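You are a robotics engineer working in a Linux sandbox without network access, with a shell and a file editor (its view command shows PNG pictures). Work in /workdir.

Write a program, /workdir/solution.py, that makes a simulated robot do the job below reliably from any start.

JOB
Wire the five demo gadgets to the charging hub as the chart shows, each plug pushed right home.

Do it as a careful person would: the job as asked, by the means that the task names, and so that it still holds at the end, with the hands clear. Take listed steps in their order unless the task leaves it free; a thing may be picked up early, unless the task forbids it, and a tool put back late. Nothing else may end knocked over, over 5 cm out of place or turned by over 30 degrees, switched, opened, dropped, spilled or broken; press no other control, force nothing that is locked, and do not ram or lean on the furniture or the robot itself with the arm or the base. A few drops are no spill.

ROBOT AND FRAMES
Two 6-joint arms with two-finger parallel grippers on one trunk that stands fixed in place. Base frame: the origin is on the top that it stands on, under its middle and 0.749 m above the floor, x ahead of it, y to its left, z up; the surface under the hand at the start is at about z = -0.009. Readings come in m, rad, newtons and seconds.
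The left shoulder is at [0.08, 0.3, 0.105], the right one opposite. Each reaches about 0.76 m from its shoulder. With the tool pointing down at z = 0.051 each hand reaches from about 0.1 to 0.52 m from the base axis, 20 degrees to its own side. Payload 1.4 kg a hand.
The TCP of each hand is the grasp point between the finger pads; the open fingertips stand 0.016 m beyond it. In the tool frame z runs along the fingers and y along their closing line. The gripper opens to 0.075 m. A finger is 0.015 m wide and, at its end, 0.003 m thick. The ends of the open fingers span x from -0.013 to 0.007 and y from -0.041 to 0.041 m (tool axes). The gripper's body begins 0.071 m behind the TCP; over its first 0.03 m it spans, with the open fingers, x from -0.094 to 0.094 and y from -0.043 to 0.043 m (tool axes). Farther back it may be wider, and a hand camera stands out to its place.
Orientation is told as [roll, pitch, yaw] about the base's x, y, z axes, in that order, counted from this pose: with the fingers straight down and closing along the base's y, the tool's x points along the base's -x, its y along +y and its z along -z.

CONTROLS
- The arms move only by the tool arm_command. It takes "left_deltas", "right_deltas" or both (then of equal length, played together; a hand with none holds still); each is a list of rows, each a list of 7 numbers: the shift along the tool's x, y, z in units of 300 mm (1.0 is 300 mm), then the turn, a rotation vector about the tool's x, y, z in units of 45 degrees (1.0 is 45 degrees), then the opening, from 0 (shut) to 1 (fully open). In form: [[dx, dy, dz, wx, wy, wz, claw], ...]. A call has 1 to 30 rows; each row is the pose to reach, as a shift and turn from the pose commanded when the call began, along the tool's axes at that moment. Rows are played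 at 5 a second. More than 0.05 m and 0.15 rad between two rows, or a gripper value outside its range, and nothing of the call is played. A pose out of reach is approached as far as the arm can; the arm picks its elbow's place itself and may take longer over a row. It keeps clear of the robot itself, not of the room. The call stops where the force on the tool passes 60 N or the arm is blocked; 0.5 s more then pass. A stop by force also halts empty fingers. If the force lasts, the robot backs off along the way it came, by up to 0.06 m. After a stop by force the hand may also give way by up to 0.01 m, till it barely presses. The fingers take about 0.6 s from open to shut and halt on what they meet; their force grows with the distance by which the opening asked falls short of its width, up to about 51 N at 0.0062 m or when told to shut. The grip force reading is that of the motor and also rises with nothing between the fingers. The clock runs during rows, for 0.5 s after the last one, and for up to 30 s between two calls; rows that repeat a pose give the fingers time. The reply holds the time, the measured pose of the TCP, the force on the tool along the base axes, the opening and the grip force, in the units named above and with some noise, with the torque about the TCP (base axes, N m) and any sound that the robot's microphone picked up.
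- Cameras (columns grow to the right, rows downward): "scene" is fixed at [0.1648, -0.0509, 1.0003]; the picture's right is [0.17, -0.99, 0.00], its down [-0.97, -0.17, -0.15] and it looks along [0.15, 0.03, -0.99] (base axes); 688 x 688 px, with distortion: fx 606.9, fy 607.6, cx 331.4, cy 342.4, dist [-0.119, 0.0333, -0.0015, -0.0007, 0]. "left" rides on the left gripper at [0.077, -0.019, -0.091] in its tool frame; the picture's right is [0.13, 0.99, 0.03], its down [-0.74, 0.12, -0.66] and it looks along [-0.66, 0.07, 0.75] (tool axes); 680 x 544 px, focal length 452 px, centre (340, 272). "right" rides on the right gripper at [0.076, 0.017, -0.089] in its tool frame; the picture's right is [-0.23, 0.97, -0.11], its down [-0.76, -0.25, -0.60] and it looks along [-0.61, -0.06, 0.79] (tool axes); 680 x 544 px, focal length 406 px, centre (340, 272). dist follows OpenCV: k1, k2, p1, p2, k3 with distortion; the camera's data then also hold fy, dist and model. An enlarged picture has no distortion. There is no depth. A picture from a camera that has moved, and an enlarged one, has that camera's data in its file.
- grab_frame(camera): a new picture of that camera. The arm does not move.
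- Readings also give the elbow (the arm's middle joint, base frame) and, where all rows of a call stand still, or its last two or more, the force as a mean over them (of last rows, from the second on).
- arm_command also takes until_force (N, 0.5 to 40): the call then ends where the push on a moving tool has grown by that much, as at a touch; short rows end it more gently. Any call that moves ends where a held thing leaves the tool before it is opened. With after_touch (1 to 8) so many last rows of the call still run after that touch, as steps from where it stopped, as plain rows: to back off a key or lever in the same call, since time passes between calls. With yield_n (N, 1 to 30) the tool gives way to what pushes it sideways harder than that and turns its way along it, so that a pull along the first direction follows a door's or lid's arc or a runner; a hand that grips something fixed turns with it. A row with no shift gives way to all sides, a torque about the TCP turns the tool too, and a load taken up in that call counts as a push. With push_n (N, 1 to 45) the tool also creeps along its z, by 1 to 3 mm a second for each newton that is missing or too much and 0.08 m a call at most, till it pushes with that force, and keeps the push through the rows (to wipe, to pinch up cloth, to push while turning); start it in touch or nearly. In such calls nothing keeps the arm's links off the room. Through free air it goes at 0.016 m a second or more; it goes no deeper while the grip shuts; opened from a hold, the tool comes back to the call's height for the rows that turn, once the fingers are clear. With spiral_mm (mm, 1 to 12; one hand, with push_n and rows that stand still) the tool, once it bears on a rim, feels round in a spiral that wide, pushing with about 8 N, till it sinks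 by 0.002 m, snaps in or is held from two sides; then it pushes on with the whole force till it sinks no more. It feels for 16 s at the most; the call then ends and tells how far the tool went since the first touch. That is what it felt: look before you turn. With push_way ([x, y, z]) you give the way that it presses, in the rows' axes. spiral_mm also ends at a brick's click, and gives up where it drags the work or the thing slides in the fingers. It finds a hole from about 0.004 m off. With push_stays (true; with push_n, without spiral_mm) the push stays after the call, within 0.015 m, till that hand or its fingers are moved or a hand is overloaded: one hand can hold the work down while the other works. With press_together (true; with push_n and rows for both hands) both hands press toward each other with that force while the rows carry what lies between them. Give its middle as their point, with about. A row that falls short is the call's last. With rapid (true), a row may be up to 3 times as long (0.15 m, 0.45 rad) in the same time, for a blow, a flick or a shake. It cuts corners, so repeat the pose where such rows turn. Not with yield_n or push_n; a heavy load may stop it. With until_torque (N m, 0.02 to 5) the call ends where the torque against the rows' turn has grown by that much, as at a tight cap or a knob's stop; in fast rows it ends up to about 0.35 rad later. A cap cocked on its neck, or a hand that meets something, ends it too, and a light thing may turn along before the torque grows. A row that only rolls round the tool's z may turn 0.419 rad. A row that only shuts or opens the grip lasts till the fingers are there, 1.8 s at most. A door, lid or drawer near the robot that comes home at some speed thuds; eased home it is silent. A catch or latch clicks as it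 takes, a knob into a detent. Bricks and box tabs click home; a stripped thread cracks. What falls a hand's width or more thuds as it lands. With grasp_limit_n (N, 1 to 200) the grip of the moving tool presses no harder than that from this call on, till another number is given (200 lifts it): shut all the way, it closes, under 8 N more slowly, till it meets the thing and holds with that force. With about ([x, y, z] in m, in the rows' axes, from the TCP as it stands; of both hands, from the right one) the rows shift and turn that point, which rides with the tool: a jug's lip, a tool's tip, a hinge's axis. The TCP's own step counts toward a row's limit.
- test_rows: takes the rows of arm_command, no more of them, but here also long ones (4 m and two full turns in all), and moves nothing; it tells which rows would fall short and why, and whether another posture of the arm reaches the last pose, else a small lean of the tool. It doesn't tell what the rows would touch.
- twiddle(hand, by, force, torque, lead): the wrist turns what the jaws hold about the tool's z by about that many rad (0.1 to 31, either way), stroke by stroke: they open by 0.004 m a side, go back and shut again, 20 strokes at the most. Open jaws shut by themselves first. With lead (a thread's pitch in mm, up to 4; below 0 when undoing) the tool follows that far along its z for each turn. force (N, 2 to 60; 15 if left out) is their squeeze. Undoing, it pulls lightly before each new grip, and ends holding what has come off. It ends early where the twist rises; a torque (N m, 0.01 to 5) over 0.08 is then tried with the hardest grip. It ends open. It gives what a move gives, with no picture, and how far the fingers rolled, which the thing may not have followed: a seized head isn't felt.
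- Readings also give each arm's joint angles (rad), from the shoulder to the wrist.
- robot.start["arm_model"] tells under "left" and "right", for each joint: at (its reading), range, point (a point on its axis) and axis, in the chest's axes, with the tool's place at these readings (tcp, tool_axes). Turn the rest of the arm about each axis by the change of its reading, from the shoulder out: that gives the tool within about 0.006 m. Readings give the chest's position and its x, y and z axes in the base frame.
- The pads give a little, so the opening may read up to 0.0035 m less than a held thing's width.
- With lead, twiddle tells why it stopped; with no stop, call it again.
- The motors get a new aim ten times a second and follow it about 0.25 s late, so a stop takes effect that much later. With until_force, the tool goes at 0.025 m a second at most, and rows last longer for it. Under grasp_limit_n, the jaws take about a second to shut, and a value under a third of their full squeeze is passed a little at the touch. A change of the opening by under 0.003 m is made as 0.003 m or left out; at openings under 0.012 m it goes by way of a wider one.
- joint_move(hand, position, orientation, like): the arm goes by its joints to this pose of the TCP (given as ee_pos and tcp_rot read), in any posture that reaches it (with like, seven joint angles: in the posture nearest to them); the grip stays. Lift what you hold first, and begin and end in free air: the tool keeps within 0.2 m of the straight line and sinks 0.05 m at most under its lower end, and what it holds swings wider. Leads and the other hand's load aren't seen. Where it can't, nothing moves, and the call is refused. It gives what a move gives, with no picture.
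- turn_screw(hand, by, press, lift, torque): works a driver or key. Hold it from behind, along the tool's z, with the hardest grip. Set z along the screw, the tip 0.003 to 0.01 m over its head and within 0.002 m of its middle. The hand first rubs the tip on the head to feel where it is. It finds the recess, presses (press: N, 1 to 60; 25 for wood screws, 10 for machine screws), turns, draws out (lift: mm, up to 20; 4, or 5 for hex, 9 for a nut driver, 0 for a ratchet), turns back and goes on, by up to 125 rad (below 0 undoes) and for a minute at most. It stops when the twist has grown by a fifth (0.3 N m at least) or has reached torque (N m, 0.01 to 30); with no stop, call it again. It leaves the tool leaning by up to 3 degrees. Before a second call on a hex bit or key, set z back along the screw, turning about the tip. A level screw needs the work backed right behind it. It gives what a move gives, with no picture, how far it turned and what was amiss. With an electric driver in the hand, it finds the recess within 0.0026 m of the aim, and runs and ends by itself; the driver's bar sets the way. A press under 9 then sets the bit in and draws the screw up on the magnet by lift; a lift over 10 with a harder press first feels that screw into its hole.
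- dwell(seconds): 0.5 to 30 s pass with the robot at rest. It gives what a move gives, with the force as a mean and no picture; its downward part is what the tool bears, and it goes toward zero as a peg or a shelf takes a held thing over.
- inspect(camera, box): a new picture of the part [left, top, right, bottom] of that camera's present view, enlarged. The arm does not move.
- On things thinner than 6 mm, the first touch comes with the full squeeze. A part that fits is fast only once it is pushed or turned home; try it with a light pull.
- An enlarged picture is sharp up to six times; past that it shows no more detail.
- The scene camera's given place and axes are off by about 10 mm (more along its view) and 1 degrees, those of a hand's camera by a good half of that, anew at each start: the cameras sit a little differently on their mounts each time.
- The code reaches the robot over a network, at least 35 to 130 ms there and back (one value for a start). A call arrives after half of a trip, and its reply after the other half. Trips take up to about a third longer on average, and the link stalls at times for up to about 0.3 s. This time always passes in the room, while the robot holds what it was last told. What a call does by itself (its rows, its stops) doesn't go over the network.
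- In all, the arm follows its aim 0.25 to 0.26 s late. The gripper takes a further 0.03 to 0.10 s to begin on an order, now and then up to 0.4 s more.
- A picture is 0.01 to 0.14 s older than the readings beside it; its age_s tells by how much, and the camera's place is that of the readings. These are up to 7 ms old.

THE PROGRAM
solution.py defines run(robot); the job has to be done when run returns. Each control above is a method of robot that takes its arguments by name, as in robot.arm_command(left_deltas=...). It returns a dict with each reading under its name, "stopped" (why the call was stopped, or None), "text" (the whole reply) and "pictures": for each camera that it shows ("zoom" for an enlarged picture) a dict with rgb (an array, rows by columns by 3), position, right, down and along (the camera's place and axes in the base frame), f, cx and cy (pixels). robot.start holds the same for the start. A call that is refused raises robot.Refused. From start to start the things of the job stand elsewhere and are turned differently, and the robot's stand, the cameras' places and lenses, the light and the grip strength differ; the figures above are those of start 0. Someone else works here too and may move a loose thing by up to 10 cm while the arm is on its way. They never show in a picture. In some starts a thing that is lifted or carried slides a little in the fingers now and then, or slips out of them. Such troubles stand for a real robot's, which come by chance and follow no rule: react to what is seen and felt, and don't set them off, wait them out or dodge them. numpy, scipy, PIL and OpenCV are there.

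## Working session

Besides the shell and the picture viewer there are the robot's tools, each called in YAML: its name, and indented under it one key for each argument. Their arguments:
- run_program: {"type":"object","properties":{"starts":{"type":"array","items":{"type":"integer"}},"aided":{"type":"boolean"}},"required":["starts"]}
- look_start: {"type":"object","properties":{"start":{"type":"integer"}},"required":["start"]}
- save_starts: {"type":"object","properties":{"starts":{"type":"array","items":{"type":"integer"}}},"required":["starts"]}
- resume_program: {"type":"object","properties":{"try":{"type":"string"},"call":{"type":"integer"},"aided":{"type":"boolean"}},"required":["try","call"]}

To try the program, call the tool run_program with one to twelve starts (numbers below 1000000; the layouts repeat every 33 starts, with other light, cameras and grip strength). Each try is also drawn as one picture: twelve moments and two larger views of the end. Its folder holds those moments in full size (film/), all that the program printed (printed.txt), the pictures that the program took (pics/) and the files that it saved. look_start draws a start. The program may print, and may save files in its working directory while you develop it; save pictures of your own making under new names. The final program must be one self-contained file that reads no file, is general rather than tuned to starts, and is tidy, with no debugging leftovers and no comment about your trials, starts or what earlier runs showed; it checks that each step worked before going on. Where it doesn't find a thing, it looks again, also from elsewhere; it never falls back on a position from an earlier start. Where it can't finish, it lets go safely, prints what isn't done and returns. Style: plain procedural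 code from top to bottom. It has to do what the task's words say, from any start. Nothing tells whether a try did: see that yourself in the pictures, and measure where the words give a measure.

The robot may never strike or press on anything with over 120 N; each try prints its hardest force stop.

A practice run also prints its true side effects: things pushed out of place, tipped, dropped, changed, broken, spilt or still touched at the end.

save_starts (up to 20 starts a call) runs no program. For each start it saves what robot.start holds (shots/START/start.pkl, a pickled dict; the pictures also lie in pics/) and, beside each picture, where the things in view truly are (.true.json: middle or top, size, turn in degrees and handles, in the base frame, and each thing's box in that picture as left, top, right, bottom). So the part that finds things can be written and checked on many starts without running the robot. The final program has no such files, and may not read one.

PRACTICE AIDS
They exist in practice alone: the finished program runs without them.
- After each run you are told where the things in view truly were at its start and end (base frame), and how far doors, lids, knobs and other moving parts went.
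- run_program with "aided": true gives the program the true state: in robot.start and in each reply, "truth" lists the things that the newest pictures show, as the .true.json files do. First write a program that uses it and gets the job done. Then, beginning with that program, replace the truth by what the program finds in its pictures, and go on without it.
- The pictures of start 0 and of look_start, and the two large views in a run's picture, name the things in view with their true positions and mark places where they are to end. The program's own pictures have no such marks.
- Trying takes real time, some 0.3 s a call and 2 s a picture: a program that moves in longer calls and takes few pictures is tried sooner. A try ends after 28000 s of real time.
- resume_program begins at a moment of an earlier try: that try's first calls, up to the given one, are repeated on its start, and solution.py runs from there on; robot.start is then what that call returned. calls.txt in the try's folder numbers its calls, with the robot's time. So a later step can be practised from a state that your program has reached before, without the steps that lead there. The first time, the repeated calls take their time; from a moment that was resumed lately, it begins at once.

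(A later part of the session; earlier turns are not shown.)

```bash
cd /workdir && cat src/k_act.py src/l_run.py
```

```text
# ---------------------------------------------------------------- taking, laying down and plugging in

def set_fingers(arm, opening):
    play(arm, [arm["aim"]] * 3, opening)


def lead_mask(world, job, picture):
    return colour_masks(picture["rgb"], [world["hues"][job["lead"]]], 0.13)[0]


def nearly_level(pose):
    """The pose with its slope limited."""
    level = turn(UP * np.arctan2(pose[1][1, 0], pose[1][0, 0]))
    return pose[0], level @ turn(np.clip(turn_vector(level.T @ pose[1]), -8 * DEG, 8 * DEG))


def spot_plug(world, arm, job, expected):
    """Pose of the job's plug under the hovering hand; None if it isn't there."""
    picture = look(arm, expected[0], 1.5)
    mask, size = lead_mask(world, job, picture), plug_size(world, job["kind"])
    spot = thickest_spot(picture, mask, expected[0], 0.045, size[2])
    dump("spot", (picture, world["hues"][job["lead"]], size, expected))  # DEV
    if spot is None:
        print("  no spot")  # DEV
        return None
    spread = np.r_[0.02, 0.02, 0.01, np.array([10, 6, 15]) * DEG]
    own, other = (fit_plug(picture, mask, plug_size(world, end["kind"]), (spot, expected[1]), expected, spread)
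                  for end in (job, other_end(world, job)))
    print("  spot", mm((own[0] - expected[0]) @ expected[1]), dg(turn_vector(expected[1].T @ own[1])), own[2], other[2])  # DEV
    return own[:2] if own[2] > max(0.3, other[2] - 0.1) else None


def held_plug(world, job, picture, held):
    """Pose of the plug in the hand's frame, starting from where it was; None if the fingers don't hold it."""
    hand, size = (picture["p"], picture["R"]), plug_size(world, job["kind"])
    if abs(picture["gap"] + PAD_GIVE - size[1]) > 0.0015:
        print("  gap wrong", mm(picture["gap"]))  # DEV
        return None
    start, spread = chain(hand, held), np.r_[0.005, 0.002, 0.004, np.array([3, 8, 3]) * DEG]
    *pose, agreement = fit_plug(picture, lead_mask(world, job, picture), size, start, start, spread, gripper_mask(picture, 0.001))
    dump("held", (picture, world["hues"][job["lead"]], size, start))  # DEV
    h = chain(inverse(pose), hand); print("  held heel", mm(h[0] + h[1] @ FINGER_HEEL), dg(turn_vector(h[1] @ FINGERS_DOWN)), agreement, "gap", mm(picture["gap"]))  # DEV
    return chain(inverse(hand), pose) if agreement > 0.3 else None


def grip_error(held, grip):
    """How far the plug sits from where it should in the fingers; up to 1 is good."""
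    p, R = inverse(held)
    along, _, up = p + R @ FINGER_HEEL - (grip[0] + grip[1] @ FINGER_HEEL)
    return max(abs(along) / 0.0035, up / 0.0018, np.linalg.norm(turn_vector(R.T @ grip[1])) / (8 * DEG))


def take_plug(world, arm, job, pose, grip, exactly):
    """Close the fingers on the plug's body with their tips on the table. Returns its pose in the hand, or None."""
    for attempt in range(3):
        size = plug_size(world, job["kind"])
        p, R = chain(nearly_level(pose), grip)
        if min(joint_margin(arm, p, R), joint_margin(arm, *raised((p, R)))) < 0.02:
            print("  out of reach")  # DEV
            return None
        move(arm, p + 0.02 * UP, R, 0.012, size[1] + FINGER_PLAY)
        picture = look(arm, pose[0], 2.6)
        spread = np.r_[0.006, 0.006, 0.006, np.array([4, 3, 4]) * DEG]
        before = pose  # DEV
        *pose, agreement = fit_plug(picture, lead_mask(world, job, picture), size, pose, pose, spread, gripper_mask(picture, 0.001))
        print("  refit", mm((pose[0] - before[0]) @ before[1]), dg(turn_vector(before[1].T @ pose[1])), agreement); dump("refit", (picture, world["hues"][job["lead"]], size, before))  # DEV
        grasp = chain(nearly_level(pose), grip)
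        if agreement < 0.3 or joint_margin(arm, *grasp) < 0.02:
            return None
        lower(arm, grasp, size[2] / 2 - 0.003)
        set_fingers(arm, 0)
        scale = (arm["gap"] + PAD_GIVE) / PLUG_SIZE[job["kind"]][1]
        if abs(scale - 1) < SCALE_RANGE[job["kind"]]:
            world["scale"][job["kind"]] = scale
            if not exactly:
                return inverse(grip)
            held = held_plug(world, job, look(arm, place_of(arm, FINGER_HEEL), 3.2), inverse(grip))
            if held and grip_error(held, grip) < 1 + 0.3 * attempt:
                return held
            pose = chain((arm["p"], arm["R"]), held) if held else pose
        else: print("  gap", mm(arm["gap"]))  # DEV
        set_fingers(arm, size[1] + FINGER_PLAY)
    return None


def take_cord(world, arm, job, spot, grip):
    """Close the fingers on the job's cord near this spot."""
    picture = look(arm, spot[0], 1.5)
    across = np.arange(-35, 35.1, 0.5)
    area = patch(spot[0], np.arctan2(spot[1][1, 0], spot[1][0, 0]), np.arange(-4, 5), across)
    cover = ndimage.gaussian_filter1d(sample(lead_mask(world, job, picture), project(picture, area)).mean(0), 3)
    best = np.argmax(cover - 0.005 * np.abs(across))
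    print("  cord at", across[best], cover[best])  # DEV
    if cover[best] < 0.3:
        return False
    p, R = chain((area[4, best], spot[1]), grip)
    move(arm, p + 0.02 * UP, R, 0.012, 0.018)
    lower(arm, (p, R), 0.02)
    set_fingers(arm, 0)
    print("  cord gap", mm(arm["gap"]))  # DEV
    return 0.0005 < arm["gap"] < 0.005


def let_go(arm):
    """Open the fingers a little and draw them back along their length."""
    set_fingers(arm, max(arm["gap"] + 0.01, 0.016))
    move(arm, arm["aim"][0] - 0.03 * arm["aim"][1][:, 2], step=0.01)


def lay_down(world, arm, pose):
    travel(world, arm, (pose[0] + 0.014 * UP, pose[1]))
    lower(arm, pose, 0.02)
    let_go(arm)


def plugging_pose(world, arm, job, held, tip_place):
    """The tool's pose that holds the plug square to the sockets with its tip here, and that tip in the tool's frame."""
    size, axes = plug_size(world, job["kind"]), world["rig"]["axes"]
    tip = chain((np.zeros(3), arm["lean"]), chain(held, (np.array([size[0] / 2 + size[4], 0, 0]), np.eye(3))))
    return chain((tip_place, axes), inverse(tip)), tip[0]


def sighting_offset(world, arm, job, held):
    """Where to set the plug's tip on the face so that the camera sees the socket over the plug, between the fingers."""
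    size = plug_size(world, job["kind"])
    eye = (arm["camera"]["position"] + arm["camera shift"] - held[0]) @ held[1]
    notch = np.array([0, 0, (size[2] + SOCKET_SIZE[job["kind"]][1]) / 2 + 0.001])
    stretch = (size[0] / 2 + size[4] - eye[0]) / (size[0] / 2 - np.array([0, 0.01, 0]) - eye[0])
    return world["rig"]["axes"] @ ((eye + (notch - eye) * stretch) * [0, -1, -1])


def first_look(world, arm, job, held):
    """Hold the plug aside and find its socket. Returns the plug's pose in the hand, the socket and the camera's place."""
    rig, kind, aside = world["rig"], job["kind"], -np.sign(arm["camera"]["position"][1])
    expected = arm["origin"] + rig["axes"] @ job["socket"]
    for offset in ([-35, 24 * aside, 20], [-35, -26 * aside, 30], [-45, 10 * aside, 40]):
        travel(world, arm, plugging_pose(world, arm, job, held, expected + rig["axes"] @ offset * MM)[0])
        held = held_plug(world, job, take_lean(arm, rig), held)
        if held is None:
            break
        picture = look(arm, expected, 3.5)
        socket, score = find_socket(picture, rig, kind, world["scale"][kind], expected, 0.017)
        print("  socket", mm((socket - expected) @ rig["axes"]), round(float(score), 2)); dump("first", (picture, rig, kind, world["scale"][kind], expected))  # DEV
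        if score > 0.75:
            return held, socket, picture["position"]
    return None, None, None


def sight_socket(world, arm, job, held, socket, eye):
    """Set the plug's tip on the face under the socket, and measure both anew in one picture."""
    rig, kind = world["rig"], job["kind"]
    log = []  # DEV
    for _ in range(5):
        pose, tip = plugging_pose(world, arm, job, held, socket + sighting_offset(world, arm, job, held))
        error = poke(arm, pose, tip, rig["axes"][:, 0]) @ rig["axes"]
        socket = on_face(rig, eye, socket, place_of(arm, tip))
        log.append(mm(error))  # DEV
        if (np.abs(error) < [0.002, 0.0012, 0.0012]).all():
            break
    print("  sight", *log)  # DEV
    picture = look(arm, socket - 0.008 * UP, 3.2)
    held = held_plug(world, job, picture, held)
    if held:
        socket = on_face(rig, picture["position"], socket, place_of(arm, plugging_pose(world, arm, job, held, socket)[1]))
        seen, score = find_socket(picture, rig, kind, world["scale"][kind], socket, 0.006, gripper_mask(picture, 0.0004))
        print("  close", mm((seen - socket) @ rig["axes"]), round(float(score), 2)); dump("close", (picture, rig, kind, world["scale"][kind], socket, seen, held))  # DEV
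        socket = seen if score > 0.62 else socket
    return held, socket, picture["position"]


def push_home(world, arm, job, held, target):
    """Set the plug's tip on the target, wiggle it in and push. True once the plug has snapped home."""
    axes = world["rig"]["axes"]
    inward, left, _ = axes.T
    pose, tip = plugging_pose(world, arm, job, held, target)

    def depth():
        return (place_of(arm, tip) - target) @ inward

    def push(*forces):
        resting = pose[0] + arm["lag"] + depth() * inward, pose[1]
        play(arm, wound_up(arm, arm["aim"], resting, tip, [ahead * inward + aside * left for ahead, aside in forces]))
        log.append((forces[-1][0], *mm((place_of(arm, tip) - target) @ axes)))  # DEV

    log = []  # DEV
    for count in range(6):
        error = poke(arm, pose, tip, inward) @ axes
        log.append(mm(error))  # DEV
        if error[0] > 0.0012 or (np.abs(error[1:]) < np.array([1.0, 0.5]) * (1 + 0.15 * count) * MM).all():
            break
    print("  poke", *log, spy(world, arm, job, "touch")); log = []  # DEV
    snaps = arm["heard"].count("snap")
    push(*[(2, sway) for sway in SWAYS], (5, 0), (8, 0), (11, 0), (14, 0), (14, 0))
    for force in (19, 24, 30, None):
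        push((6, 0), (2, 0))
        if arm["heard"].count("snap") > snaps or depth() < 0.002 or force is None:
            break
        push((force / 2, 0), (force, 0), (force, 1.5), (force, -1.5), (force, 0))
    print("  push", *log, spy(world, arm, job, "push"))  # DEV
    push((0, 0))
    if arm["heard"].count("snap") > snaps:
        return True
    for back in (0.03, 0.05, 0.07):
        if depth() > 0.001:
            move(arm, pose[0] + arm["lag"] - back * inward, pose[1], 0.005)
            print("  pulled", mm(depth()))  # DEV
    return False


def plug_in(world, arm, job, held, grip):
    """Bring the held plug to its socket and push it home."""
    held, socket, eye = first_look(world, arm, job, held)
    arm["lag"] = world["rig"]["axes"] @ USUAL_LAG
    for heights in TRIAL_HEIGHTS:
        if held:
            held, socket, eye = sight_socket(world, arm, job, held, socket, eye)
        if not held or grip_error(held, grip) > 2:
            break
        if any(push_home(world, arm, job, held, socket + UP * height * MM) for height in heights):
            return True
    move(arm, arm["p"] - 0.03 * world["rig"]["axes"][:, 0], arm["R"], 0.01)
    return False


def carry_out(world, job, plug, step):
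    """Do one planned step, and note where it failed."""
    arm, grip, action = step["arm"], step["grip"], step["action"]
    arm["lean"] = np.eye(3)
    grasp = chain(step["spot"], grip)
    travel(world, arm, hover_pose(grasp), 0.03)
    if action == "tug":
        held = take_cord(world, arm, job, step["spot"], grip)
    else:
        pose = spot_plug(world, arm, job, plug["pose"])
        if pose is None:
            job["misses"].append((plug["centre"], "not there"))
        held = pose and take_plug(world, arm, job, pose, grip, action == "plug in")
    if not held:
        job["misses"].append((plug["centre"], (action, arm["name"])))
        let_go(arm)
    elif action != "plug in":
        lay_down(world, arm, step["lay"])
    elif plug_in(world, arm, job, held, grip):
        job["done"] = True
        let_go(arm)
    else:
        job["misses"].append((plug["centre"], (action, arm["name"])))
        places = (chain(place, grip) for place in laying_places(world, job, plug))
        lay_down(world, arm, next((pose for pose in places if strain(world, arm, pose, 0.025) < 0.5), grasp))
# ---------------------------------------------------------------- the job

def wire_up(world):
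    """Plug in the hub ends and then the gadget ends, looking at the table anew before each step."""
    while True:
        look_from_above(world)
        pending = [job for job in world["jobs"] if not job["done"] and job["turns"] < MOST_TURNS]
        if GADGETS_FIRST: pending = [job for job in pending if job["kind"] != "large"]  # DEV
        pending = [job for job in pending if job["kind"] == "large"] or pending
        if not pending:
            return
        if not any(plug_of(world, job) for job in pending):
            print("LOOK WITH HANDS")  # DEV
            look_with_hands(world)
        plugs = [(job, plug_of(world, job)) for job in pending]
        job, plug = min(plugs, key=lambda pair: awkwardness(world, *pair) if pair[1] else np.inf)
        job["turns"] += 1
        step = plug and plan_step(world, job, plug)
        report(world, job, plug, step, plugs)  # DEV
        if step:
            carry_out(world, job, plug, step)
        print("RESULT", job["name"], job["done"])  # DEV


def run(robot):
    world = {"robot": robot, "arms": [make_arm(robot, name) for name in ("left", "right")],
             "view": robot.start["pictures"]["scene"], "table": 0.0, "scale": dict.fromkeys(PLUG_SIZE, 1.0),
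             "gadgets": {}, "jobs": []}
    missing = take_stock(world)
    if missing:
        print(f"Nothing is wired: could not find {missing}.")
    else:
        wire_up(world)
    for arm in world["arms"]:
        park(world, arm)
    for job in world["jobs"]:
        if not job["done"]:
            print(f"Not plugged in: {job['name']}.")
```

```bash
cd /workdir && cat src/h_motion.py src/j_plan.py
```

```text
# ---------------------------------------------------------------- moving about

def obstacles(world, arm):
    """Boxes to keep the hand out of, each a pose with its lowest and highest corner."""
    base = UP * world["table"], np.diag([1.0, arm["side"], 1.0])
    boxes = [(base, *box) for box in STAND_BOXES]
    if "rig" in world:
        rig = world["rig"]
        frame, half = (rig["origin"], rig["axes"]), 2.6 * rig["pitch"]
        boxes += [(frame, *box) for box in RIG_BOXES + [([0, -half, -1], [0.06, half, HUB_HEIGHT])]]
        for job in world["jobs"]:
            if job["done"]:
                boxes.append((frame, job["socket"] - [0.04, 0.008, 1], job["socket"] + [0, 0.008, 0.005]))
    return boxes


def clearance(world, arm, poses, gap):
    """For each pose, the least distance between the hand and the obstacles."""
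    p, R = map(np.array, zip(*poses))
    eye = arm["camera"]["position"] + arm["camera shift"] - 0.012 * arm["camera"]["along"]
    finger = FINGER_BALLS + [0, gap / 2, 0, 0]
    balls = np.vstack([finger, finger * [1, -1, 1, 1], HAND_BALLS, np.r_[eye, 0.018], np.r_[arm["wrist"], 0.04]])
    centres = p[:, None] + balls[:, :3] @ R.transpose(0, 2, 1)
    outward = unit((centres[:, -1:] - arm["base"]) * [1, 1, 0])
    motor, forearm = centres[:, -1:] + 0.065 * outward + 0.02 * UP, centres[:, -1:] - 0.08 * outward + 0.08 * UP
    centres, radii = np.hstack([centres, motor, forearm]), np.r_[balls[:, 3], 0.045, 0.04]
    least = np.full(len(p), np.inf)
    for (origin, axes), low, high in obstacles(world, arm):
        local = (centres - origin) @ axes
        beyond = np.maximum(low - local, local - high)
        distance = np.linalg.norm(np.maximum(beyond, 0), axis=2) + np.minimum(beyond.max(2), 0)
        least = np.minimum(least, (distance - radii).min(1))
    return least


def raised(pose):
    return np.maximum(pose[0], [-np.inf, -np.inf, CARRY_HEIGHT]), pose[1]


def travel(world, arm, goal, opening=None):
    """Rise, cross to above the goal by a way that keeps the hand clear, and come down."""
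    start, end = raised(arm["aim"]), raised(goal)
    middle = np.array([0.24, 0.1 * arm["side"], 0.0])
    inward = [(p + np.clip(middle - p, -0.06, 0.06) * [1, 1, 0], R) for p, R in (start, end)]
    routes = []
    for stops in ([], inward[:1], inward[1:], inward, [(p + 0.04 * UP, R) for p, R in inward]):
        points = [start] + stops + [end]
        poses = [pose for a, b in zip(points, points[1:]) for pose in swing(arm, a, b, 0.035)]
        if min(joint_margin(arm, *pose) for pose in poses) > 0 or not stops:
            tight = np.maximum(0.03 - clearance(world, arm, poses, arm["gap"]), 0)
            routes.append((tight.max() + 0.002 * len(stops), poses))
    if min(r[0] for r in routes) > 0.025: print("TIGHT ROUTE", mm([r[0] for r in routes]))  # DEV
    across = min(routes, key=lambda route: route[0])[1]
    return play(arm, line(arm["aim"], start, 0.025) + across + line(end, goal, 0.02), opening)


def park(world, arm):
    """Take the hand out to its own side, clear of the table and of the view from above."""
    goal = np.array([0.17, 0.5 * arm["side"], 0.15]), attitude(0.5 * arm["side"], 0.2)
    for _ in range(3):
        if np.linalg.norm(arm["p"] - goal[0]) > 0.03:
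            travel(world, arm, goal)
            if np.linalg.norm(arm["p"] - goal[0]) > 0.015: print("PARK OFF", mm(arm["p"] - goal[0]))  # DEV
            if np.linalg.norm(arm["p"] - goal[0]) > 0.03:
                arm["aim"] = arm["p"], arm["R"]


def place_of(arm, point):
    return arm["p"] + arm["R"] @ point


def lower(arm, pose, beyond):
    """Let the fingertips down to this pose and so much beyond, or until something stops them."""
    goal = pose[0] + pose[1] @ FINGER_HEEL - beyond * UP
    p = arm["aim"][0] + (arm["aim"][1] - pose[1]) @ FINGER_HEEL
    log = []  # DEV
    for count in range(16):
        error = goal - place_of(arm, FINGER_HEEL)
        over_it = count > 1 or np.linalg.norm(error[:2]) < max(0.002, -error[2] - 0.014)
        p = p + error * [0.8, 0.8, 0] + UP * over_it * np.clip(0.6 * error[2], -0.006, -0.003)
        move(arm, p, pose[1], 0.005)
        height = (place_of(arm, FINGER_HEEL) - goal)[2]
        log.append(mm(place_of(arm, FINGER_HEEL) - goal))  # DEV
        if height < 0 or (height > -error[2] - 0.0007 and arm["p"][2] - p[2] > 0.007):
            break
    print("  lower", log[0], [x[2] for x in log], log[-1], mm(arm["p"][2] - p[2]))  # DEV


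def wound_up(arm, start, pose, point, forces):
    """Aims that wind up the joints' springs so that a point of the tool, held at this pose, pushes with these forces."""
    q = joint_angles(arm, *pose)
    if q is None:
        return [start]
    places = np.array([chain(tool_pose(arm, q + change), (point, np.eye(3)))[0] for change in 1e-5 * np.eye(8, 7)])
    levers = (places[:7] - places[7]) / 1e-5
    low, high = arm["range"].T
    poses = [start]
    for force in forces:
        poses += line(poses[-1], tool_pose(arm, np.clip(q + levers @ force / JOINT_STIFFNESS, low + 0.02, high - 0.02)), 0.025)
    return poses[1:]


def poke(arm, pose, tip, way):
    """Back off, run in to the pose and lean on what is there. Returns how far the tip ends from its place."""
    p, R = pose[0] + arm["lag"], pose[1]
    poses = line(arm["aim"], (p - 0.016 * way, R), 0.02) + [(p - way * back * MM, R) for back in (16, 10, 5, 2, 0)]
    play(arm, poses + wound_up(arm, poses[-1], poses[-1], tip, [way, 2 * way]))
    error = place_of(arm, tip) - pose[0] - R @ tip
    arm["lag"] = arm["lag"] - 0.55 * np.clip(error - way * (error @ way), -0.004, 0.004)
    return error
# ---------------------------------------------------------------- choosing the next step

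def plug_size(world, kind):
    return PLUG_SIZE[kind] * world["scale"][kind]


def socket_place(world, job):
    return world["rig"]["origin"] + world["rig"]["axes"] @ job["socket"]


def other_end(world, job):
    return next(other for other in world["jobs"] if other["lead"] == job["lead"] and other is not job)


def note_plugs(world, layers, eye):
    """Add the plugs in these table maps to those known of each lead."""
    for plugs, own in zip(world["plugs"], layers):
        for plug in find_plugs(own, np.clip(layers.sum(0) - own, 0, 1), eye)[:3]:
            plug["pose"] = np.r_[plug["centre"][:2], world["table"] + 0.004], turn(UP * plug["heading"])
            plugs.append(plug)


def look_from_above(world):
    """Find the leads and their plugs as they lie now."""
    for arm in world["arms"]:
        park(world, arm)
    rig, shift = world["rig"], world["shift"] * [1, 1, 0]
    area = TABLE_MAP[::10, 30:-30:10]
    area = area[(area - rig["origin"]) @ rig["axes"][:, 0] < 0.08]
    tiles = [moved(tile, (shift, np.eye(3))) for tile in take_tiles(world["robot"], "scene", world["view"], area - shift, 0.8 * MM)]
    world["tiles"], world["layers"] = tiles, lead_layers(tiles, rig, world["hues"])
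    world["plugs"] = [[] for _ in world["hues"]]
    note_plugs(world, world["layers"], tiles[0]["position"])
    dump("table", {k: v for k, v in world.items() if k not in ("robot", "arms", "view", "layers")})  # DEV


def look_with_hands(world):
    """Search the table with the hands' cameras, for plugs that can't be seen from above."""
    for arm in world["arms"]:
        for x, y, heading in ((0.3, 0.33, 0), (0.3, 0.1, 50), (0.14, 0.08, 80), (0.25, -0.02, 70)):
            pose = np.array([x, y * arm["side"], 0.15]), attitude(-heading * DEG * arm["side"], 5 * DEG)
            if joint_margin(arm, *pose) > 0.05 and clearance(world, arm, [pose], FULL_OPENING)[0] > 0.02:
                travel(world, arm, pose, FULL_OPENING)
                picture = look(arm)
                note_plugs(world, lead_layers([picture], world["rig"], world["hues"]), picture["position"])
        park(world, arm)


def failures(job, plug, way):
    """How often this plug, lying here, has failed in this way."""
    return sum(tried == way and np.linalg.norm(place - plug["centre"]) < 0.025 for place, tried in job["misses"])


def plug_of(world, job):
    """The plug on the table that belongs to the job, or None."""
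    def doubt(end, plug):
        if plug is None:
            return 2.5
        if end["done"]:
            return np.linalg.norm((plug["centre"] - socket_place(world, end))[:2]) / 0.02 - 1
        misfit = abs(plug["width"] - plug_size(world, end["kind"])[1]) / 0.003
        return min(misfit, 1) + 2 * (1.75 - plug["score"]) + 0.9 * failures(end, plug, "not there")

    plugs, other = world["plugs"][job["lead"]] + [None], other_end(world, job)
    pairs = [(a, b) for a in plugs for b in plugs if not a or not b or np.linalg.norm(a["centre"] - b["centre"]) > 0.014]
    return min(pairs, key=lambda pair: doubt(job, pair[0]) + doubt(other, pair[1]))[0]


def clutter(world, job, pose, length=16, width=12):
    """Share of the table round a place that other leads cover."""
    area = patch(pose[0], np.arctan2(pose[1][1, 0], pose[1][0, 0]), np.arange(-length, length + 1, 2), np.arange(-width, width + 1, 2))
    return sum(read_map(layer, area).mean() for lead, layer in enumerate(world["layers"]) if lead != job["lead"])


def awkwardness(world, job, plug):
    """Low for a plug that lies free, on a lead that lies on top of the others or across the hub."""
    rig, own = world["rig"], world["layers"][job["lead"]]
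    joined = cv2.morphologyEx(own, cv2.MORPH_CLOSE, cv2.getStructuringElement(cv2.MORPH_ELLIPSE, (11, 11)))
    buried = np.sum((joined > 0.5) & (world["layers"].sum(0) - own > 0.5))
    on_hub = read_map(own, patch(rig["origin"], rig["heading"], np.arange(12, 50), np.arange(-100, 100))).sum() > 100
    return job["turns"] + min(buried / 60, 1) + 8 * clutter(world, job, plug["pose"]) - on_hub


def grip_pose(tilt, reverse=False):
    """The hand's pose on a plug, in the plug's frame."""
    R = attitude(np.pi * reverse, tilt)
    return HEEL_ON_PLUG * [1 - 2 * reverse, 1, 1] - R @ FINGER_HEEL, R


def hover_pose(pose):
    """From here the hand's camera sees what the hand is about to take."""
    return pose[0] + 0.045 * UP, pose[1] @ turn([0, 10 * DEG, 0])


def strain(world, arm, pose, gap):
    """How near a grasp comes to the joints' limits and to obstacles; infinite if it can't be made."""
    poses = [pose, hover_pose(pose), raised(pose)]
    margin = min(joint_margin(arm, *each) for each in poses)
    if margin < 0.1:
        return np.inf
    room = np.min(clearance(world, arm, poses, gap) - [0.002, 0.008, 0.015])
    return np.inf if room < 0 else 3 * max(0.35 - margin, 0) + 80 * max(0.012 - room, 0)


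def plugging_grips(world, job):
    """The arms and grips that can bring the job's plug to its socket, each with a cost."""
    rig, grips = world["rig"], []
    for arm in world["arms"]:
        for tilt, cost in PLUGGING_TILTS[job["kind"] == "large"]:
            grip = grip_pose(tilt * DEG)
            poses = [chain((socket_place(world, job) + rig["axes"] @ offset, rig["axes"]), grip)
                     for offset in ([0.02, 0, 0.02], [-0.06, -0.03 * arm["side"], 0.02])]
            margin = min(joint_margin(arm, *pose) for pose in poses + [raised(poses[1])])
            grips.append((margin, cost + 3 * max(0.45 - margin, 0), arm, grip))
    least = min(0.2, max(grip[0] for grip in grips))
    return [grip[1:] for grip in grips if grip[0] >= least]


def laying_places(world, job, plug):
    """Poses in which the plug could be laid down for a better grip, the most promising first."""
    rig, other = world["rig"], other_end(world, job)
    anchor = socket_place(world, other) - 0.05 * rig["axes"][:, 0]
    places = []
    for u in np.arange(-0.07, -0.2, -0.025):
        for v in np.arange(-0.25, 0.26, 0.025):
            for heading in np.arange(-120, 121, 20) * DEG:
                pose = chain((rig["origin"], rig["axes"]), (np.array([u, v, 0.004]), turn(UP * heading)))
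                if not other["done"] or np.linalg.norm(pose[0] - 0.035 * pose[1][:, 0] - anchor) < CORD_REACH:
                    way = np.linalg.norm(pose[0] - socket_place(world, job)) + 0.5 * np.linalg.norm(pose[0] - plug["centre"])
                    places.append((10 * clutter(world, job, pose, 24, 20) + 0.3 * abs(heading) + 4 * way, pose))
    return [pose for _, pose in sorted(places, key=lambda place: place[0])]


def plan_step(world, job, plug):
    """The best way to take the plug: straight to its socket, or to a better place by its body or its cord."""
    gap = plug_size(world, job["kind"])[1] + FINGER_PLAY
    direct = plugging_grips(world, job)
    crowded = 15 * clutter(world, job, plug["pose"], 14, 9)
    ways = [(cost + crowded, "plug in", arm, plug["pose"], grip) for cost, arm, grip in direct]
    for arm in world["arms"]:
        for tilt, reverse in ((0, False), (0, True), (20, False), (20, True), (38, False), (38, True)):
            grip = grip_pose(tilt * DEG, reverse)
            ways.append((1 + 0.2 * reverse + 0.005 * tilt + crowded, "shift", arm, plug["pose"], grip))
            for k in range(3, len(plug["cord"]) - 2, 3):
                ahead = plug["cord"][k - 2] - plug["cord"][k + 2]
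                spot = np.r_[plug["cord"][k][:2], plug["pose"][0][2]], turn(UP * np.arctan2(ahead[1], ahead[0]))
                if read_map(world["layers"][job["lead"]], plug["cord"][k - 1:k + 2]).mean() > 0.4:
                    ways.append((2 + 0.03 * k + 0.01 * tilt + 15 * clutter(world, job, spot, 10, 9), "tug", arm, spot, grip))
    steps = []
    for cost, action, arm, spot, grip in ways:
        cost += strain(world, arm, chain(spot, grip), gap) + 0.8 * failures(job, plug, (action, arm["name"]))
        if cost < np.inf:
            steps.append({"cost": cost, "action": action, "arm": arm, "spot": spot, "grip": grip})
    steps.sort(key=lambda step: step["cost"])
    if steps and steps[0]["action"] == "plug in":
        return steps[0]
    places = laying_places(world, job, plug)
    handy = [place for place in places[:400]
             if any(all(cost + strain(world, arm, chain((place[0], place[1] @ turn(UP * off)), grip), gap) < 0.8 + direct_least(direct)
                        for off in (-0.3, 0.3)) for cost, arm, grip in direct)]
    for step in steps[:30]:
        if step["action"] != "plug in":
            hold = chain(inverse(plug["pose"]), chain(step["spot"], step["grip"]))
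            if step["action"] == "tug":
                back = min(np.linalg.norm(step["spot"][0] - plug["pose"][0]), 0.1)
                hold = chain((np.array([-back, 0, 0]), np.eye(3)), step["grip"])
            choices = [(0.004 * k, place) for k, place in enumerate(handy)] + [(1.5 + 0.001 * k, place) for k, place in enumerate(places[::3])]
            extra, step["lay"] = next(((extra, chain(place, hold)) for extra, place in choices
                                       if strain(world, step["arm"], chain(place, hold), gap) < 0.7), (np.inf, None))
            step["cost"] += extra
    best = min(steps[:30], key=lambda step: step["cost"], default=None)
    return best if best and best["cost"] < np.inf else None


def direct_least(direct):
    return min(cost for cost, _, _ in direct)
```

```bash
cd /workdir && cat src/d_scene.py src/e_rig.py src/f_hand.py
```

```text
# ---------------------------------------------------------------- the table, seen from above

def hue_and_saturation(image):
    """Hue in degrees and saturation, with the colour cast of the grey things taken out."""
    image = image.astype(np.float32)
    some = image[::4, ::4].reshape(-1, 3)
    grey = some[(np.ptp(some, axis=1) < 0.27 * some.max(1)) & (some.max(1) > 30) & (some.max(1) < 250)]
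    if len(grey):
        image = image / np.median(grey / grey.mean(1, keepdims=True), axis=0)
    hue, saturation, value = cv2.split(cv2.cvtColor(image, cv2.COLOR_RGB2HSV))
    return hue, saturation * value / (value + 12)


def colour_masks(image, hues, palest=0.2):
    """For each hue, how surely each pixel has it (0 to 1)."""
    hue, saturation = hue_and_saturation(image)
    vivid = np.clip(saturation / palest - 1, 0, 1)
    return np.array([vivid * np.clip((26 - np.abs((hue - h + 180) % 360 - 180)) / 8, 0, 1) for h in hues], np.float32)


def find_hub(tiles):
    """The rig's frame, from the five white digits on the dark hub.

    Its origin is on the table under the middle port; its axes run into the ports, to the left and up.
    """
    points = grid(UP * 0.03, np.eye(3)[0], np.arange(0.55, 0.22, -MM), np.eye(3)[1], np.arange(0.4, -0.4, -MM))
    grey = mosaic(tiles, points).min(2)
    level = np.median(grey[grey > 0])
    ground = cv2.morphologyEx(cv2.GaussianBlur(grey, (0, 0), 1), cv2.MORPH_OPEN, np.ones((13, 13)))
    marks = cv2.GaussianBlur(np.maximum(grey - ground, 0), (0, 0), 3) / level
    around = (cv2.blur(grey, (27, 27)) * 729 - cv2.blur(grey, (17, 17)) * 289) / 440
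    peaks = (marks == cv2.dilate(marks, np.ones((15, 15)))) & (marks > 0.1) & (around < 0.95 * level)
    spots, strength = points[peaks][:, :2], marks[peaks]
    best, row = 0, None
    for a in spots:
        for b in spots:
            for steps, first in ((4, 0), (3, 0), (3, -1)):
                step = (b - a) / steps
                if not (0.035 < np.hypot(*step) < 0.049 and -step[1] > 0.85 * np.hypot(*step)):
                    continue
                apart = np.linalg.norm((a + np.outer(np.arange(5) + first, step))[:, None] - spots, axis=2)
                nearest, found = apart.argmin(1), apart.min(1) < 0.0035
                score = strength[nearest] @ found
                if found.sum() >= 4 and score > best:
                    best, row = score, (np.arange(-2, 3)[found], spots[nearest][found])
    if row is None:
        return None
    step, centre = np.polyfit(*row, 1)
    heading = np.arctan2(step[0], -step[1])
    axes = turn(UP * heading)
    return {"origin": np.r_[centre, -0.004] - 0.013 * axes[:, 0], "axes": axes, "heading": heading,
            "pitch": np.hypot(*step)}


def table_cells(points):
    """Places of points in the table map, as (column, row)."""
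    return (TABLE_MAP[0, 0] - points)[..., 1::-1] / MM


def read_map(layer, points):
    cells = table_cells(points)
    return ndimage.map_coordinates(layer, [cells[..., 1], cells[..., 0]], order=1)


def patch(centre, heading, along, across):
    """Points of a level rectangle; along and across are given in mm."""
    axes = turn(UP * heading)
    return grid(centre, axes[:, 0], np.asarray(along) * MM, axes[:, 1], np.asarray(across) * MM)


def plug_template():
    """Weights that favour a plug's body with the cord behind it and nothing of its colour round it."""
    along, across = np.mgrid[-32:21, -14:15]
    across = np.abs(across)
    parts = [((np.abs(along) <= 11) & (across <= 5), 1.0), ((along < -13) & (across <= 1), 0.6),
             ((along > 14) & (across <= 7), -0.6), ((along < -15) & (across >= 5) & (across <= 8), -0.5),
             ((np.abs(along) <= 11) & (across >= 10), -0.4)]
    return sum(weight * part / part.sum() for part, weight in parts).astype(np.float32)


def match_plug(layer, spot):
    """Score, middle and heading of the plug that best explains the colour round a spot."""
    template, best = plug_template(), (-1, None, None)
    for heading in np.arange(0, 360, 5) * DEG:
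        points = patch(spot, heading, np.arange(-40, 29), np.arange(-20, 21))
        scores = cv2.matchTemplate(sample(layer, table_cells(points)), template, cv2.TM_CCORR)
        row, column = np.unravel_index(scores.argmax(), scores.shape)
        if scores[row, column] > best[0]:
            best = scores[row, column], points[row + 32, column + 14], heading
    return best


def measure_plug(own, centre, heading):
    """Middle, heading and width of a plug from the two flanks of its body."""
    along, across = np.arange(-8, 9), np.arange(-11, 11.1, 0.5)
    for _ in range(2):
        cover = read_map(own, patch(centre, heading, along, across)) > 0.5
        widths = cover.sum(1)
        full = widths >= np.percentile(widths, 70) - 2
        middles = cover @ across / np.maximum(widths, 1)
        slope = np.polyfit(along[full], middles[full], 1)[0] if np.ptp(along[full]) > 10 else 0.0
        centre = patch(centre, heading, [0], [np.median(middles[full] - slope * along[full])])[0, 0]
        heading = wrap(heading + np.clip(slope, -0.15, 0.15))
    return centre, heading, widths[full].mean() * 0.5 * MM


def trace_cord(own, others, start, heading):
    """Points 5 mm apart along a cord, and how many of them show its colour alone."""
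    points, seen, hidden = [start], 0, 0
    turns = np.arange(-45, 46, 5) * DEG
    while len(points) < 50 and hidden < 8:
        ways = np.column_stack([np.cos(heading + turns), np.sin(heading + turns), 0 * turns])
        probes = points[-1] + ways[:, None] * (np.arange(3, 12, 2) * MM)[:, None]
        shown, crossed = read_map(own, probes).mean(1), read_map(others, probes).mean(1)
        k = np.argmax(shown + 0.3 * crossed - 0.25 * turns ** 2)
        heading += turns[k]
        points.append(points[-1] + 5 * MM * ways[k])
        hidden = 0 if shown[k] > 0.4 else hidden + (1 if crossed[k] > 0.3 else 3)
        seen += shown[k] > 0.4 and read_map(own, patch(points[-1], heading, [0], [-5, 5])).max() < 0.3
    return np.array(points), seen


def find_plugs(own, others, eye):
    """The plugs of one colour in the table map, the most convincing first."""
    smooth = cv2.GaussianBlur(own, (0, 0), 4)
    peaks = (smooth == cv2.dilate(smooth, np.ones((13, 13)))) & (smooth > 0.5)
    layer = cv2.GaussianBlur(own + 0.35 * others, (0, 0), 1.5)
    plugs = []
    for spot in TABLE_MAP[peaks][np.argsort(-smooth[peaks])[:16]]:
        score, centre, heading = match_plug(layer, spot)
        if score < 0.9:
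            continue
        centre, heading, width = measure_plug(own, centre, heading)
        axes = turn(UP * heading)
        cord, seen = trace_cord(own, others, centre - 0.02 * axes[:, 0], heading + np.pi)
        slant = abs((eye - centre) @ axes[:, 1]) / (eye - centre)[2]
        if seen >= 6:
            plugs.append({"centre": centre, "heading": heading, "width": width - 0.005 * slant, "cord": cord,
                          "score": score + 0.01 * min(seen, 25)})
    plugs.sort(key=lambda plug: -plug["score"])
    return [plug for k, plug in enumerate(plugs)
            if all(np.linalg.norm(plug["centre"] - other["centre"]) > 0.014 for other in plugs[:k])]


def lead_layers(tiles, rig, hues):
    """Table maps of the leads' colours, without the riser and without broad coloured things."""
    image = mosaic(tiles, TABLE_MAP)
    shares = 255 * image / (image.sum(2, keepdims=True) + 1)
    ground = cv2.medianBlur(shares.astype(np.uint8), 61)
    distinct = np.abs(shares - ground).sum(2) > 20
    in_front = (TABLE_MAP - rig["origin"]) @ rig["axes"][:, 0] < 0.06
    return colour_masks(image, hues) * (distinct & in_front)




def lead_hues(tiles, rig, printed):
    """The hues of the leads on the table that are nearest to those printed on the chart."""
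    hue, saturation = hue_and_saturation(mosaic(tiles, TABLE_MAP))
    hues = []
    for shade, layer in zip(printed, lead_layers(tiles, rig, printed)):
        apart = (hue[(layer > 0) & (saturation > 0.4) & (np.abs(TABLE_MAP[..., 1]) < 0.28)] - shade + 180) % 360 - 180
        hues.append(shade + np.median(apart) if len(apart) > 100 else shade)
    return hues
# ---------------------------------------------------------------- hub and gadgets, seen from a hand

def gripper_mask(picture, margin):
    """Where the hand's own fingers and body fill its camera's picture."""
    mask = np.zeros(picture["rgb"].shape[:2], np.uint8)
    parts = [[(x, y, z) for x in (-95, 7) for y in (-50, 50) for z in (-66, -120)]]
    for side in (-1, 1):
        sections = [[(x, side * (picture["gap"] / MM / 2 + y), z) for x in (front, 6.5) for y in (0, thick)]
                    for z, front, thick in ((16, -7, 3), (-10, -32, 8), (-54, -94, 26), (-68, -94, 26))]
        parts += [a + b for a, b in zip(sections, sections[1:])]
    for part in parts:
        pixels = project(picture, picture["p"] + MM * np.array(part) @ picture["R"].T)
        cv2.fillConvexPoly(mask, cv2.convexHull(np.clip(pixels, -2e4, 2e4).astype(np.int32)), 1)
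    return cv2.dilate(mask, np.ones((3, 3)), iterations=int(margin * picture["f"] / 0.13))


def lean_of_hand(picture, rig):
    """Turn vector from the hand's attitude as read to its true one, from the rig's level and upright edges."""
    ends = cv2.createLineSegmentDetector().detect(cv2.cvtColor(picture["rgb"], cv2.COLOR_RGB2GRAY))[0]
    ends = np.zeros((0, 2, 2)) if ends is None else ends.reshape(-1, 2, 2)
    length = np.linalg.norm(ends[:, 0] - ends[:, 1], axis=1)
    column, row = np.clip(ends.mean(1).astype(int), 0, np.array(picture["rgb"].shape[1::-1]) - 1).T
    use = (length > 14) & (gripper_mask(picture, 0.003)[row, column] == 0)
    ends, length = ends[use], length[use]
    a, b = rays(picture, ends[:, 0]), rays(picture, ends[:, 1])
    normal, middle = unit(np.cross(a, b)), unit(a + b)
    eye, way = (picture["position"] - rig["origin"]) @ rig["axes"], middle @ rig["axes"]
    hit = eye + way * (0.06 - eye[0]) / np.maximum(way[:, :1], 0.01)
    allowed = np.column_stack([(hit[:, 2] < 0.045) & (np.abs(hit[:, 1]) < 0.27)] * 2 + [hit[:, 2] > 0.0])
    spread = np.hypot(0.15 * DEG, 1.6 / length ** 1.5)[:, None]
    foreshortening = np.sqrt(np.maximum(1 - way ** 2, 0.1))

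    def misfit(w, slack):
        angles = np.abs(normal @ turn(w).T @ rig["axes"]) / foreshortening
        errors = np.where(allowed, angles / np.hypot(spread, slack), 99).min(1)
        return np.r_[np.sqrt(length / 30) * errors / np.sqrt(1 + errors ** 2 / 3), w / (3 * DEG)]

    w = np.zeros(3)
    for slack in np.array([3, 1.5, 0.7, 0.3, 0]) * DEG:
        w = optimize.least_squares(misfit, w, args=(slack,), x_scale=DEG).x
    rig["dbg"] = ends, misfit(w, 0)[:-3] / np.sqrt(length / 30)  # DEV
    return w


def socket_edge(kind):
    """Points round a socket's opening in eight stretches, and the outward direction at each, as (left, up)."""
    half = SOCKET_SIZE[kind] / 2
    if kind == "round":
        angles = (np.arange(40).reshape(8, 5) - 2) * 9 * DEG
        normals = np.dstack([np.cos(angles), np.sin(angles)])
        return half * normals, normals
    points = [[(x, side) for x in third] for side in (1, -1) for third in np.linspace(-0.85, 0.85, 15).reshape(3, 5)]
    points += [[(side, y) for y in np.linspace(-0.6, 0.6, 5)] for side in (1, -1)]
    return half * np.array(points), np.trunc(points)


def socket_scores(image, step, kind, scales, unseen=False):
    """How well a socket's light rim fits at each pixel of a squared-up face, and at which scale."""
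    light = np.log(cv2.GaussianBlur(image.mean(2), (0, 0), 1) + 10)
    slope = np.dstack(np.gradient(light)[::-1])
    steepness = np.linalg.norm(slope, axis=2) + 1e-6
    points, normals = socket_edge(kind)
    rises = [np.tanh(steepness / 0.04) * np.maximum(slope @ n.astype(np.float32) / steepness, 0) ** 3 for n in normals[:, 2]]
    rises = np.where(unseen, np.float32(0.5), rises)
    scores = []
    for scale in scales:
        shifts = -np.round(points * scale / step).astype(int)
        stretches = np.sort([np.mean([np.roll(rise, shift, (1, 0)) for shift in stretch], 0)
                             for rise, stretch in zip(rises, shifts)], axis=0)
        scores.append(0.6 * stretches.mean(0) + 0.4 * stretches[:2].mean(0))
    return np.max(scores, 0), scales[np.argmax(scores, 0)]


def find_socket(picture, rig, kind, scale, expected, reach, hidden=None):
    """Place of a socket near the expected one, and how well it fits.

    Its distance is taken from its size or, where a mask tells what the fingers hide of it, left as expected.
    """
    across, step = rig["axes"][:, 1], 0.15 * MM
    span = np.arange(-reach - 0.009, reach + 0.009, step)
    face = grid(expected, UP, span, across, span)
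    image, pixels, whole = picture["rgb"].astype(np.float32), project(picture, face), hidden is None
    hidden = np.zeros(image.shape[:2], np.uint8) if whole else hidden
    sizes = scale * (np.arange(0.85, 1.17, 0.03) if whole else np.ones(1))
    scores, scales = socket_scores(sample(image, pixels), step, kind, sizes, sample(hidden, pixels) > 0)
    scores[np.linalg.norm(face - expected, axis=2) > reach] = 0
    best = np.unravel_index(scores.argmax(), scores.shape)
    centre, seen_scale = face[best], scales[best]
    points, normals = socket_edge(kind)
    offsets = np.arange(-0.5, 0.51, 0.02) * MM
    grey = cv2.GaussianBlur(image.mean(2), (0, 0), 0.7)
    design = np.column_stack([normals[:, 2], (points * normals).sum(2)[:, 2] / points.max() * whole])
    for _ in range(2):
        flat = (points * seen_scale).reshape(40, 1, 2) + normals.reshape(40, 1, 2) * offsets[:, None]
        pixels = project(picture, centre + flat @ [across, UP])
        profiles = sample(grey, pixels).reshape(8, 5, -1).mean(1)
        found = offsets[ndimage.gaussian_filter1d(profiles, 3, order=1).argmax(1)]
        weights = (sample(hidden, pixels).reshape(8, -1).mean(1) < 0.3) / 0.05
        x = optimize.least_squares(lambda x: np.r_[(design @ x - found / MM) * weights, x], np.zeros(3), loss="soft_l1").x * MM
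        centre, seen_scale = centre + x[:2] @ [across, UP], seen_scale + x[2] / points.max()
    picture["dbg"] = centre + (points * seen_scale)[weights > 0].reshape(-1, 2) @ [across, UP], found - design @ x, seen_scale  # DEV
    return picture["position"] + (centre - picture["position"]) * scale / seen_scale, scores[best]


def on_face(rig, eye, seen, point):
    """Where the line of sight meets the face through the point."""
    inward = rig["axes"][:, 0]
    return eye + (seen - eye) * ((point - eye) @ inward) / ((seen - eye) @ inward)


def find_ports(picture, rig):
    """Place of the hub's middle port, from the row of five, and how well the row fits."""
    step = 0.25 * MM
    face = grid(rig["origin"] + UP * PORT_HEIGHT, UP, np.arange(-0.05, 0.05, step), rig["axes"][:, 1], np.arange(-0.18, 0.18, step))
    image = sample(picture["rgb"].astype(np.float32), project(picture, face))
    unseen = ndimage.minimum_filter(image.max(2), (20, 50)) == 0
    best = (None, 0)
    for nearness in np.arange(0.8, 1.25, 0.04):
        scores, _ = socket_scores(image, step, "large", np.array([nearness * rig["pitch"] / PORT_PITCH]))
        scores = cv2.GaussianBlur(cv2.dilate(scores, np.ones((5, 5))), (0, 0), 1)
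        scores[unseen] = 0.45
        for pitch in range(int((nearness - 0.02) * rig["pitch"] / step), int((nearness + 0.02) * rig["pitch"] / step) + 1):
            row = np.mean([np.roll(scores, k * pitch, 1) for k in range(-2, 3)], 0)
            if row.max() > best[1]:
                seen = face[np.unravel_index(row.argmax(), row.shape)]
                best = picture["position"] + (seen - picture["position"]) * rig["pitch"] / (pitch * step), row.max()
    return best


def body_points(size):
    """Corners of a plug's body: a bevelled box with rounded long edges, about its middle."""
    length, width, height, radius = size[:4]
    angles = np.concatenate([np.linspace(k * 90, k * 90 + 90, 5) for k in range(4)]) * DEG
    corners = np.repeat([[1, 1], [-1, 1], [-1, -1], [1, -1]], 5, axis=0) * (np.array([width, height]) / 2 - radius)
    ways = np.column_stack([np.cos(angles), np.sin(angles)])
    rings = ((0, 0.4 * radius), (0.4 * radius, 0), (length - 0.15 * radius, 0), (length, 0.15 * radius))
    return np.vstack([np.column_stack([np.full(20, x - length / 2), corners + (radius - cut) * ways]) for x, cut in rings])


def outline(picture, body, p, R):
    """Evenly spaced points of the body's outline (plug frame) and the outward direction at each (picture)."""
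    pixels = project(picture, p + body @ R.T)
    order = cv2.convexHull(pixels.astype(np.float32), returnPoints=False)[:, 0]
    order = np.r_[order, order[0]]
    edges = np.diff(pixels[order], axis=0)
    run = np.r_[0, np.cumsum(np.linalg.norm(edges, axis=1))]
    where = np.interp((np.arange(100) + 0.5) / 100 * run[-1], run, np.arange(len(run)))
    k, share = where.astype(int), (where % 1)[:, None]
    return body[order[k]] * (1 - share) + body[order[k + 1]] * share, unit(edges[k][:, ::-1] * [1, -1])


def colour_edges(image, mask, pixels, normals, reach):
    """How far along each normal the colour ends, and whether it clearly does."""
    steps = np.arange(-reach - 4, reach + 5)
    cover = sample(mask, pixels[:, None] + normals[:, None] * steps[:, None])
    k = np.cumsum(cover - 0.5, axis=1)[:, 4:-5].argmax(1) + 4
    near = np.take_along_axis(cover, k[:, None] + np.arange(-3, 5), axis=1)
    clear = (near[:, :3].mean(1) > 0.55) & (near[:, -3:].mean(1) < 0.45)
    shift = steps[k] + 0.5
    colours = sample(image, pixels[:, None] + normals[:, None] * (shift[:, None] + np.arange(-5, 4))[..., None])
    inner, outer = colours[:, :2].mean(1, keepdims=True), colours[:, -2:].mean(1, keepdims=True)
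    shares = ((colours - outer) * (inner - outer)).sum(2) / (((inner - outer) ** 2).sum(2) + 1)
    shift += np.clip(shares, 0, 1).sum(1) - 5.5
    found = pixels + normals * shift[:, None]
    return shift, clear & ((found > 5) & (found < np.array(mask.shape[::-1]) - 6)).all(1)


def fit_plug(picture, mask, size, start, prior, spread, hidden=None):
    """Pose of a plug from its outline, and the share of the outline that agrees.

    The prior pose holds within the spread: three lengths and three angles along the prior's own axes.
    Where the hidden mask is set, only the plug's rear end can be seen.
    """
    image, body = picture["rgb"].astype(np.float32), body_points(size)
    per_mm = picture["f"] * MM / ((start[0] - picture["position"]) @ picture["along"])
    x = np.r_[prior[1].T @ (start[0] - prior[0]), turn_vector(prior[1].T @ start[1])] / spread

    def pose(x):
        return prior[0] + prior[1] @ (x * spread)[:3], prior[1] @ turn((x * spread)[3:])

    def gaps(x):
        p, R = pose(x)
        return ((project(picture, p + points @ R.T) - targets) * normals).sum(1) / per_mm

    def misfit(x, slack):
        errors = gaps(x)[clear] / slack
        return np.r_[errors / np.sqrt(1 + errors ** 2 / 2), x]

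    for reach in (5, 4, 3, 2, 1.2, 0.7, 0.5):
        p, R = pose(x)
        points, normals = outline(picture, body, p, R)
        pixels = project(picture, p + points @ R.T)
        shift, clear = colour_edges(image, mask, pixels, normals, int(reach * per_mm) + 1)
        if hidden is not None:
            clear &= (sample(hidden, pixels[None])[0] == 0) | (points[:, 0] < 1.5 * MM - size[0] / 2)
        targets = pixels + normals * shift[:, None]
        x = x + optimize.least_squares(lambda change: misfit(x + change, 0.3 * reach), np.zeros(6), max_nfev=15).x
    picture["dbg"] = pixels, targets, clear, gaps(x)  # DEV
    return (*pose(x), np.mean(clear & (np.abs(gaps(x)) < 0.25)))


def thickest_spot(picture, mask, expected, radius, height):
    """Where a plug-sized patch of the colour lies near the expected place, at that place's distance."""
    distance = np.linalg.norm(expected - picture["position"])
    per_m = picture["f"] / distance
    depth = cv2.distanceTransform(np.pad(mask > 0.5, 1).astype(np.uint8), cv2.DIST_L2, 5)[1:-1, 1:-1]
    count, _, stats, middles = cv2.connectedComponentsWithStats((depth > 0.5 * height * per_m).astype(np.uint8))
    apart = np.linalg.norm(middles[1:] - project(picture, expected), axis=1) / per_m
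    apart[stats[1:, cv2.CC_STAT_AREA] > (0.025 * per_m) ** 2] = np.inf
    if count < 2 or apart.min() > radius:
        return None
    return picture["position"] + distance * rays(picture, middles[1 + apart.argmin()])


def fingertip_offset(pictures, gap):
    """Shift of the camera (tool axes) that puts the fingertips where they really are.

    The pictures show the same open fingers against different parts of the table.
    """
    step = 0.15 * MM
    plane = grid(FINGERTIP, UP, np.arange(-0.035, 0.045, step), np.eye(3)[1], np.arange(-0.06, 0.06, step))
    dark = np.ones(plane.shape[:2], np.uint8)
    for picture in pictures:
        value = cv2.GaussianBlur(picture["rgb"].max(2), (0, 0), 1)
        limit = np.percentile(value, [4, 65]) @ [0.55, 0.45]
        dark &= sample((value < limit).astype(np.uint8), project(picture, picture["p"] + plane @ picture["R"].T))
    _, labels, stats, _ = cv2.connectedComponentsWithStats(cv2.morphologyEx(dark, cv2.MORPH_OPEN, np.ones((7, 7))))
    tips = []
    for label in 1 + np.argsort(-stats[1:, cv2.CC_STAT_AREA])[:2]:
        rows, columns = np.nonzero(labels == label)
        end = columns[rows > rows.max() - 10]
        if np.ptp(end) * step < 0.005:
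            tips.append(plane[rows.max(), 0] + [0, step * end.mean(), 0])
    if len(tips) < 2 or abs(tips[0][2] - tips[1][2]) > 0.004:
        return None
    scale = (gap + FINGERTIP_THICKNESS) / np.linalg.norm(tips[0] - tips[1])
    eye = (pictures[0]["position"] - pictures[0]["p"]) @ pictures[0]["R"]
    offset = FINGERTIP - (eye + scale * (np.mean(tips, 0) - eye))
    print("tips", mm(tips), round(scale, 4), mm(offset))  # DEV
    return offset if np.linalg.norm(offset) < 0.03 else None
```

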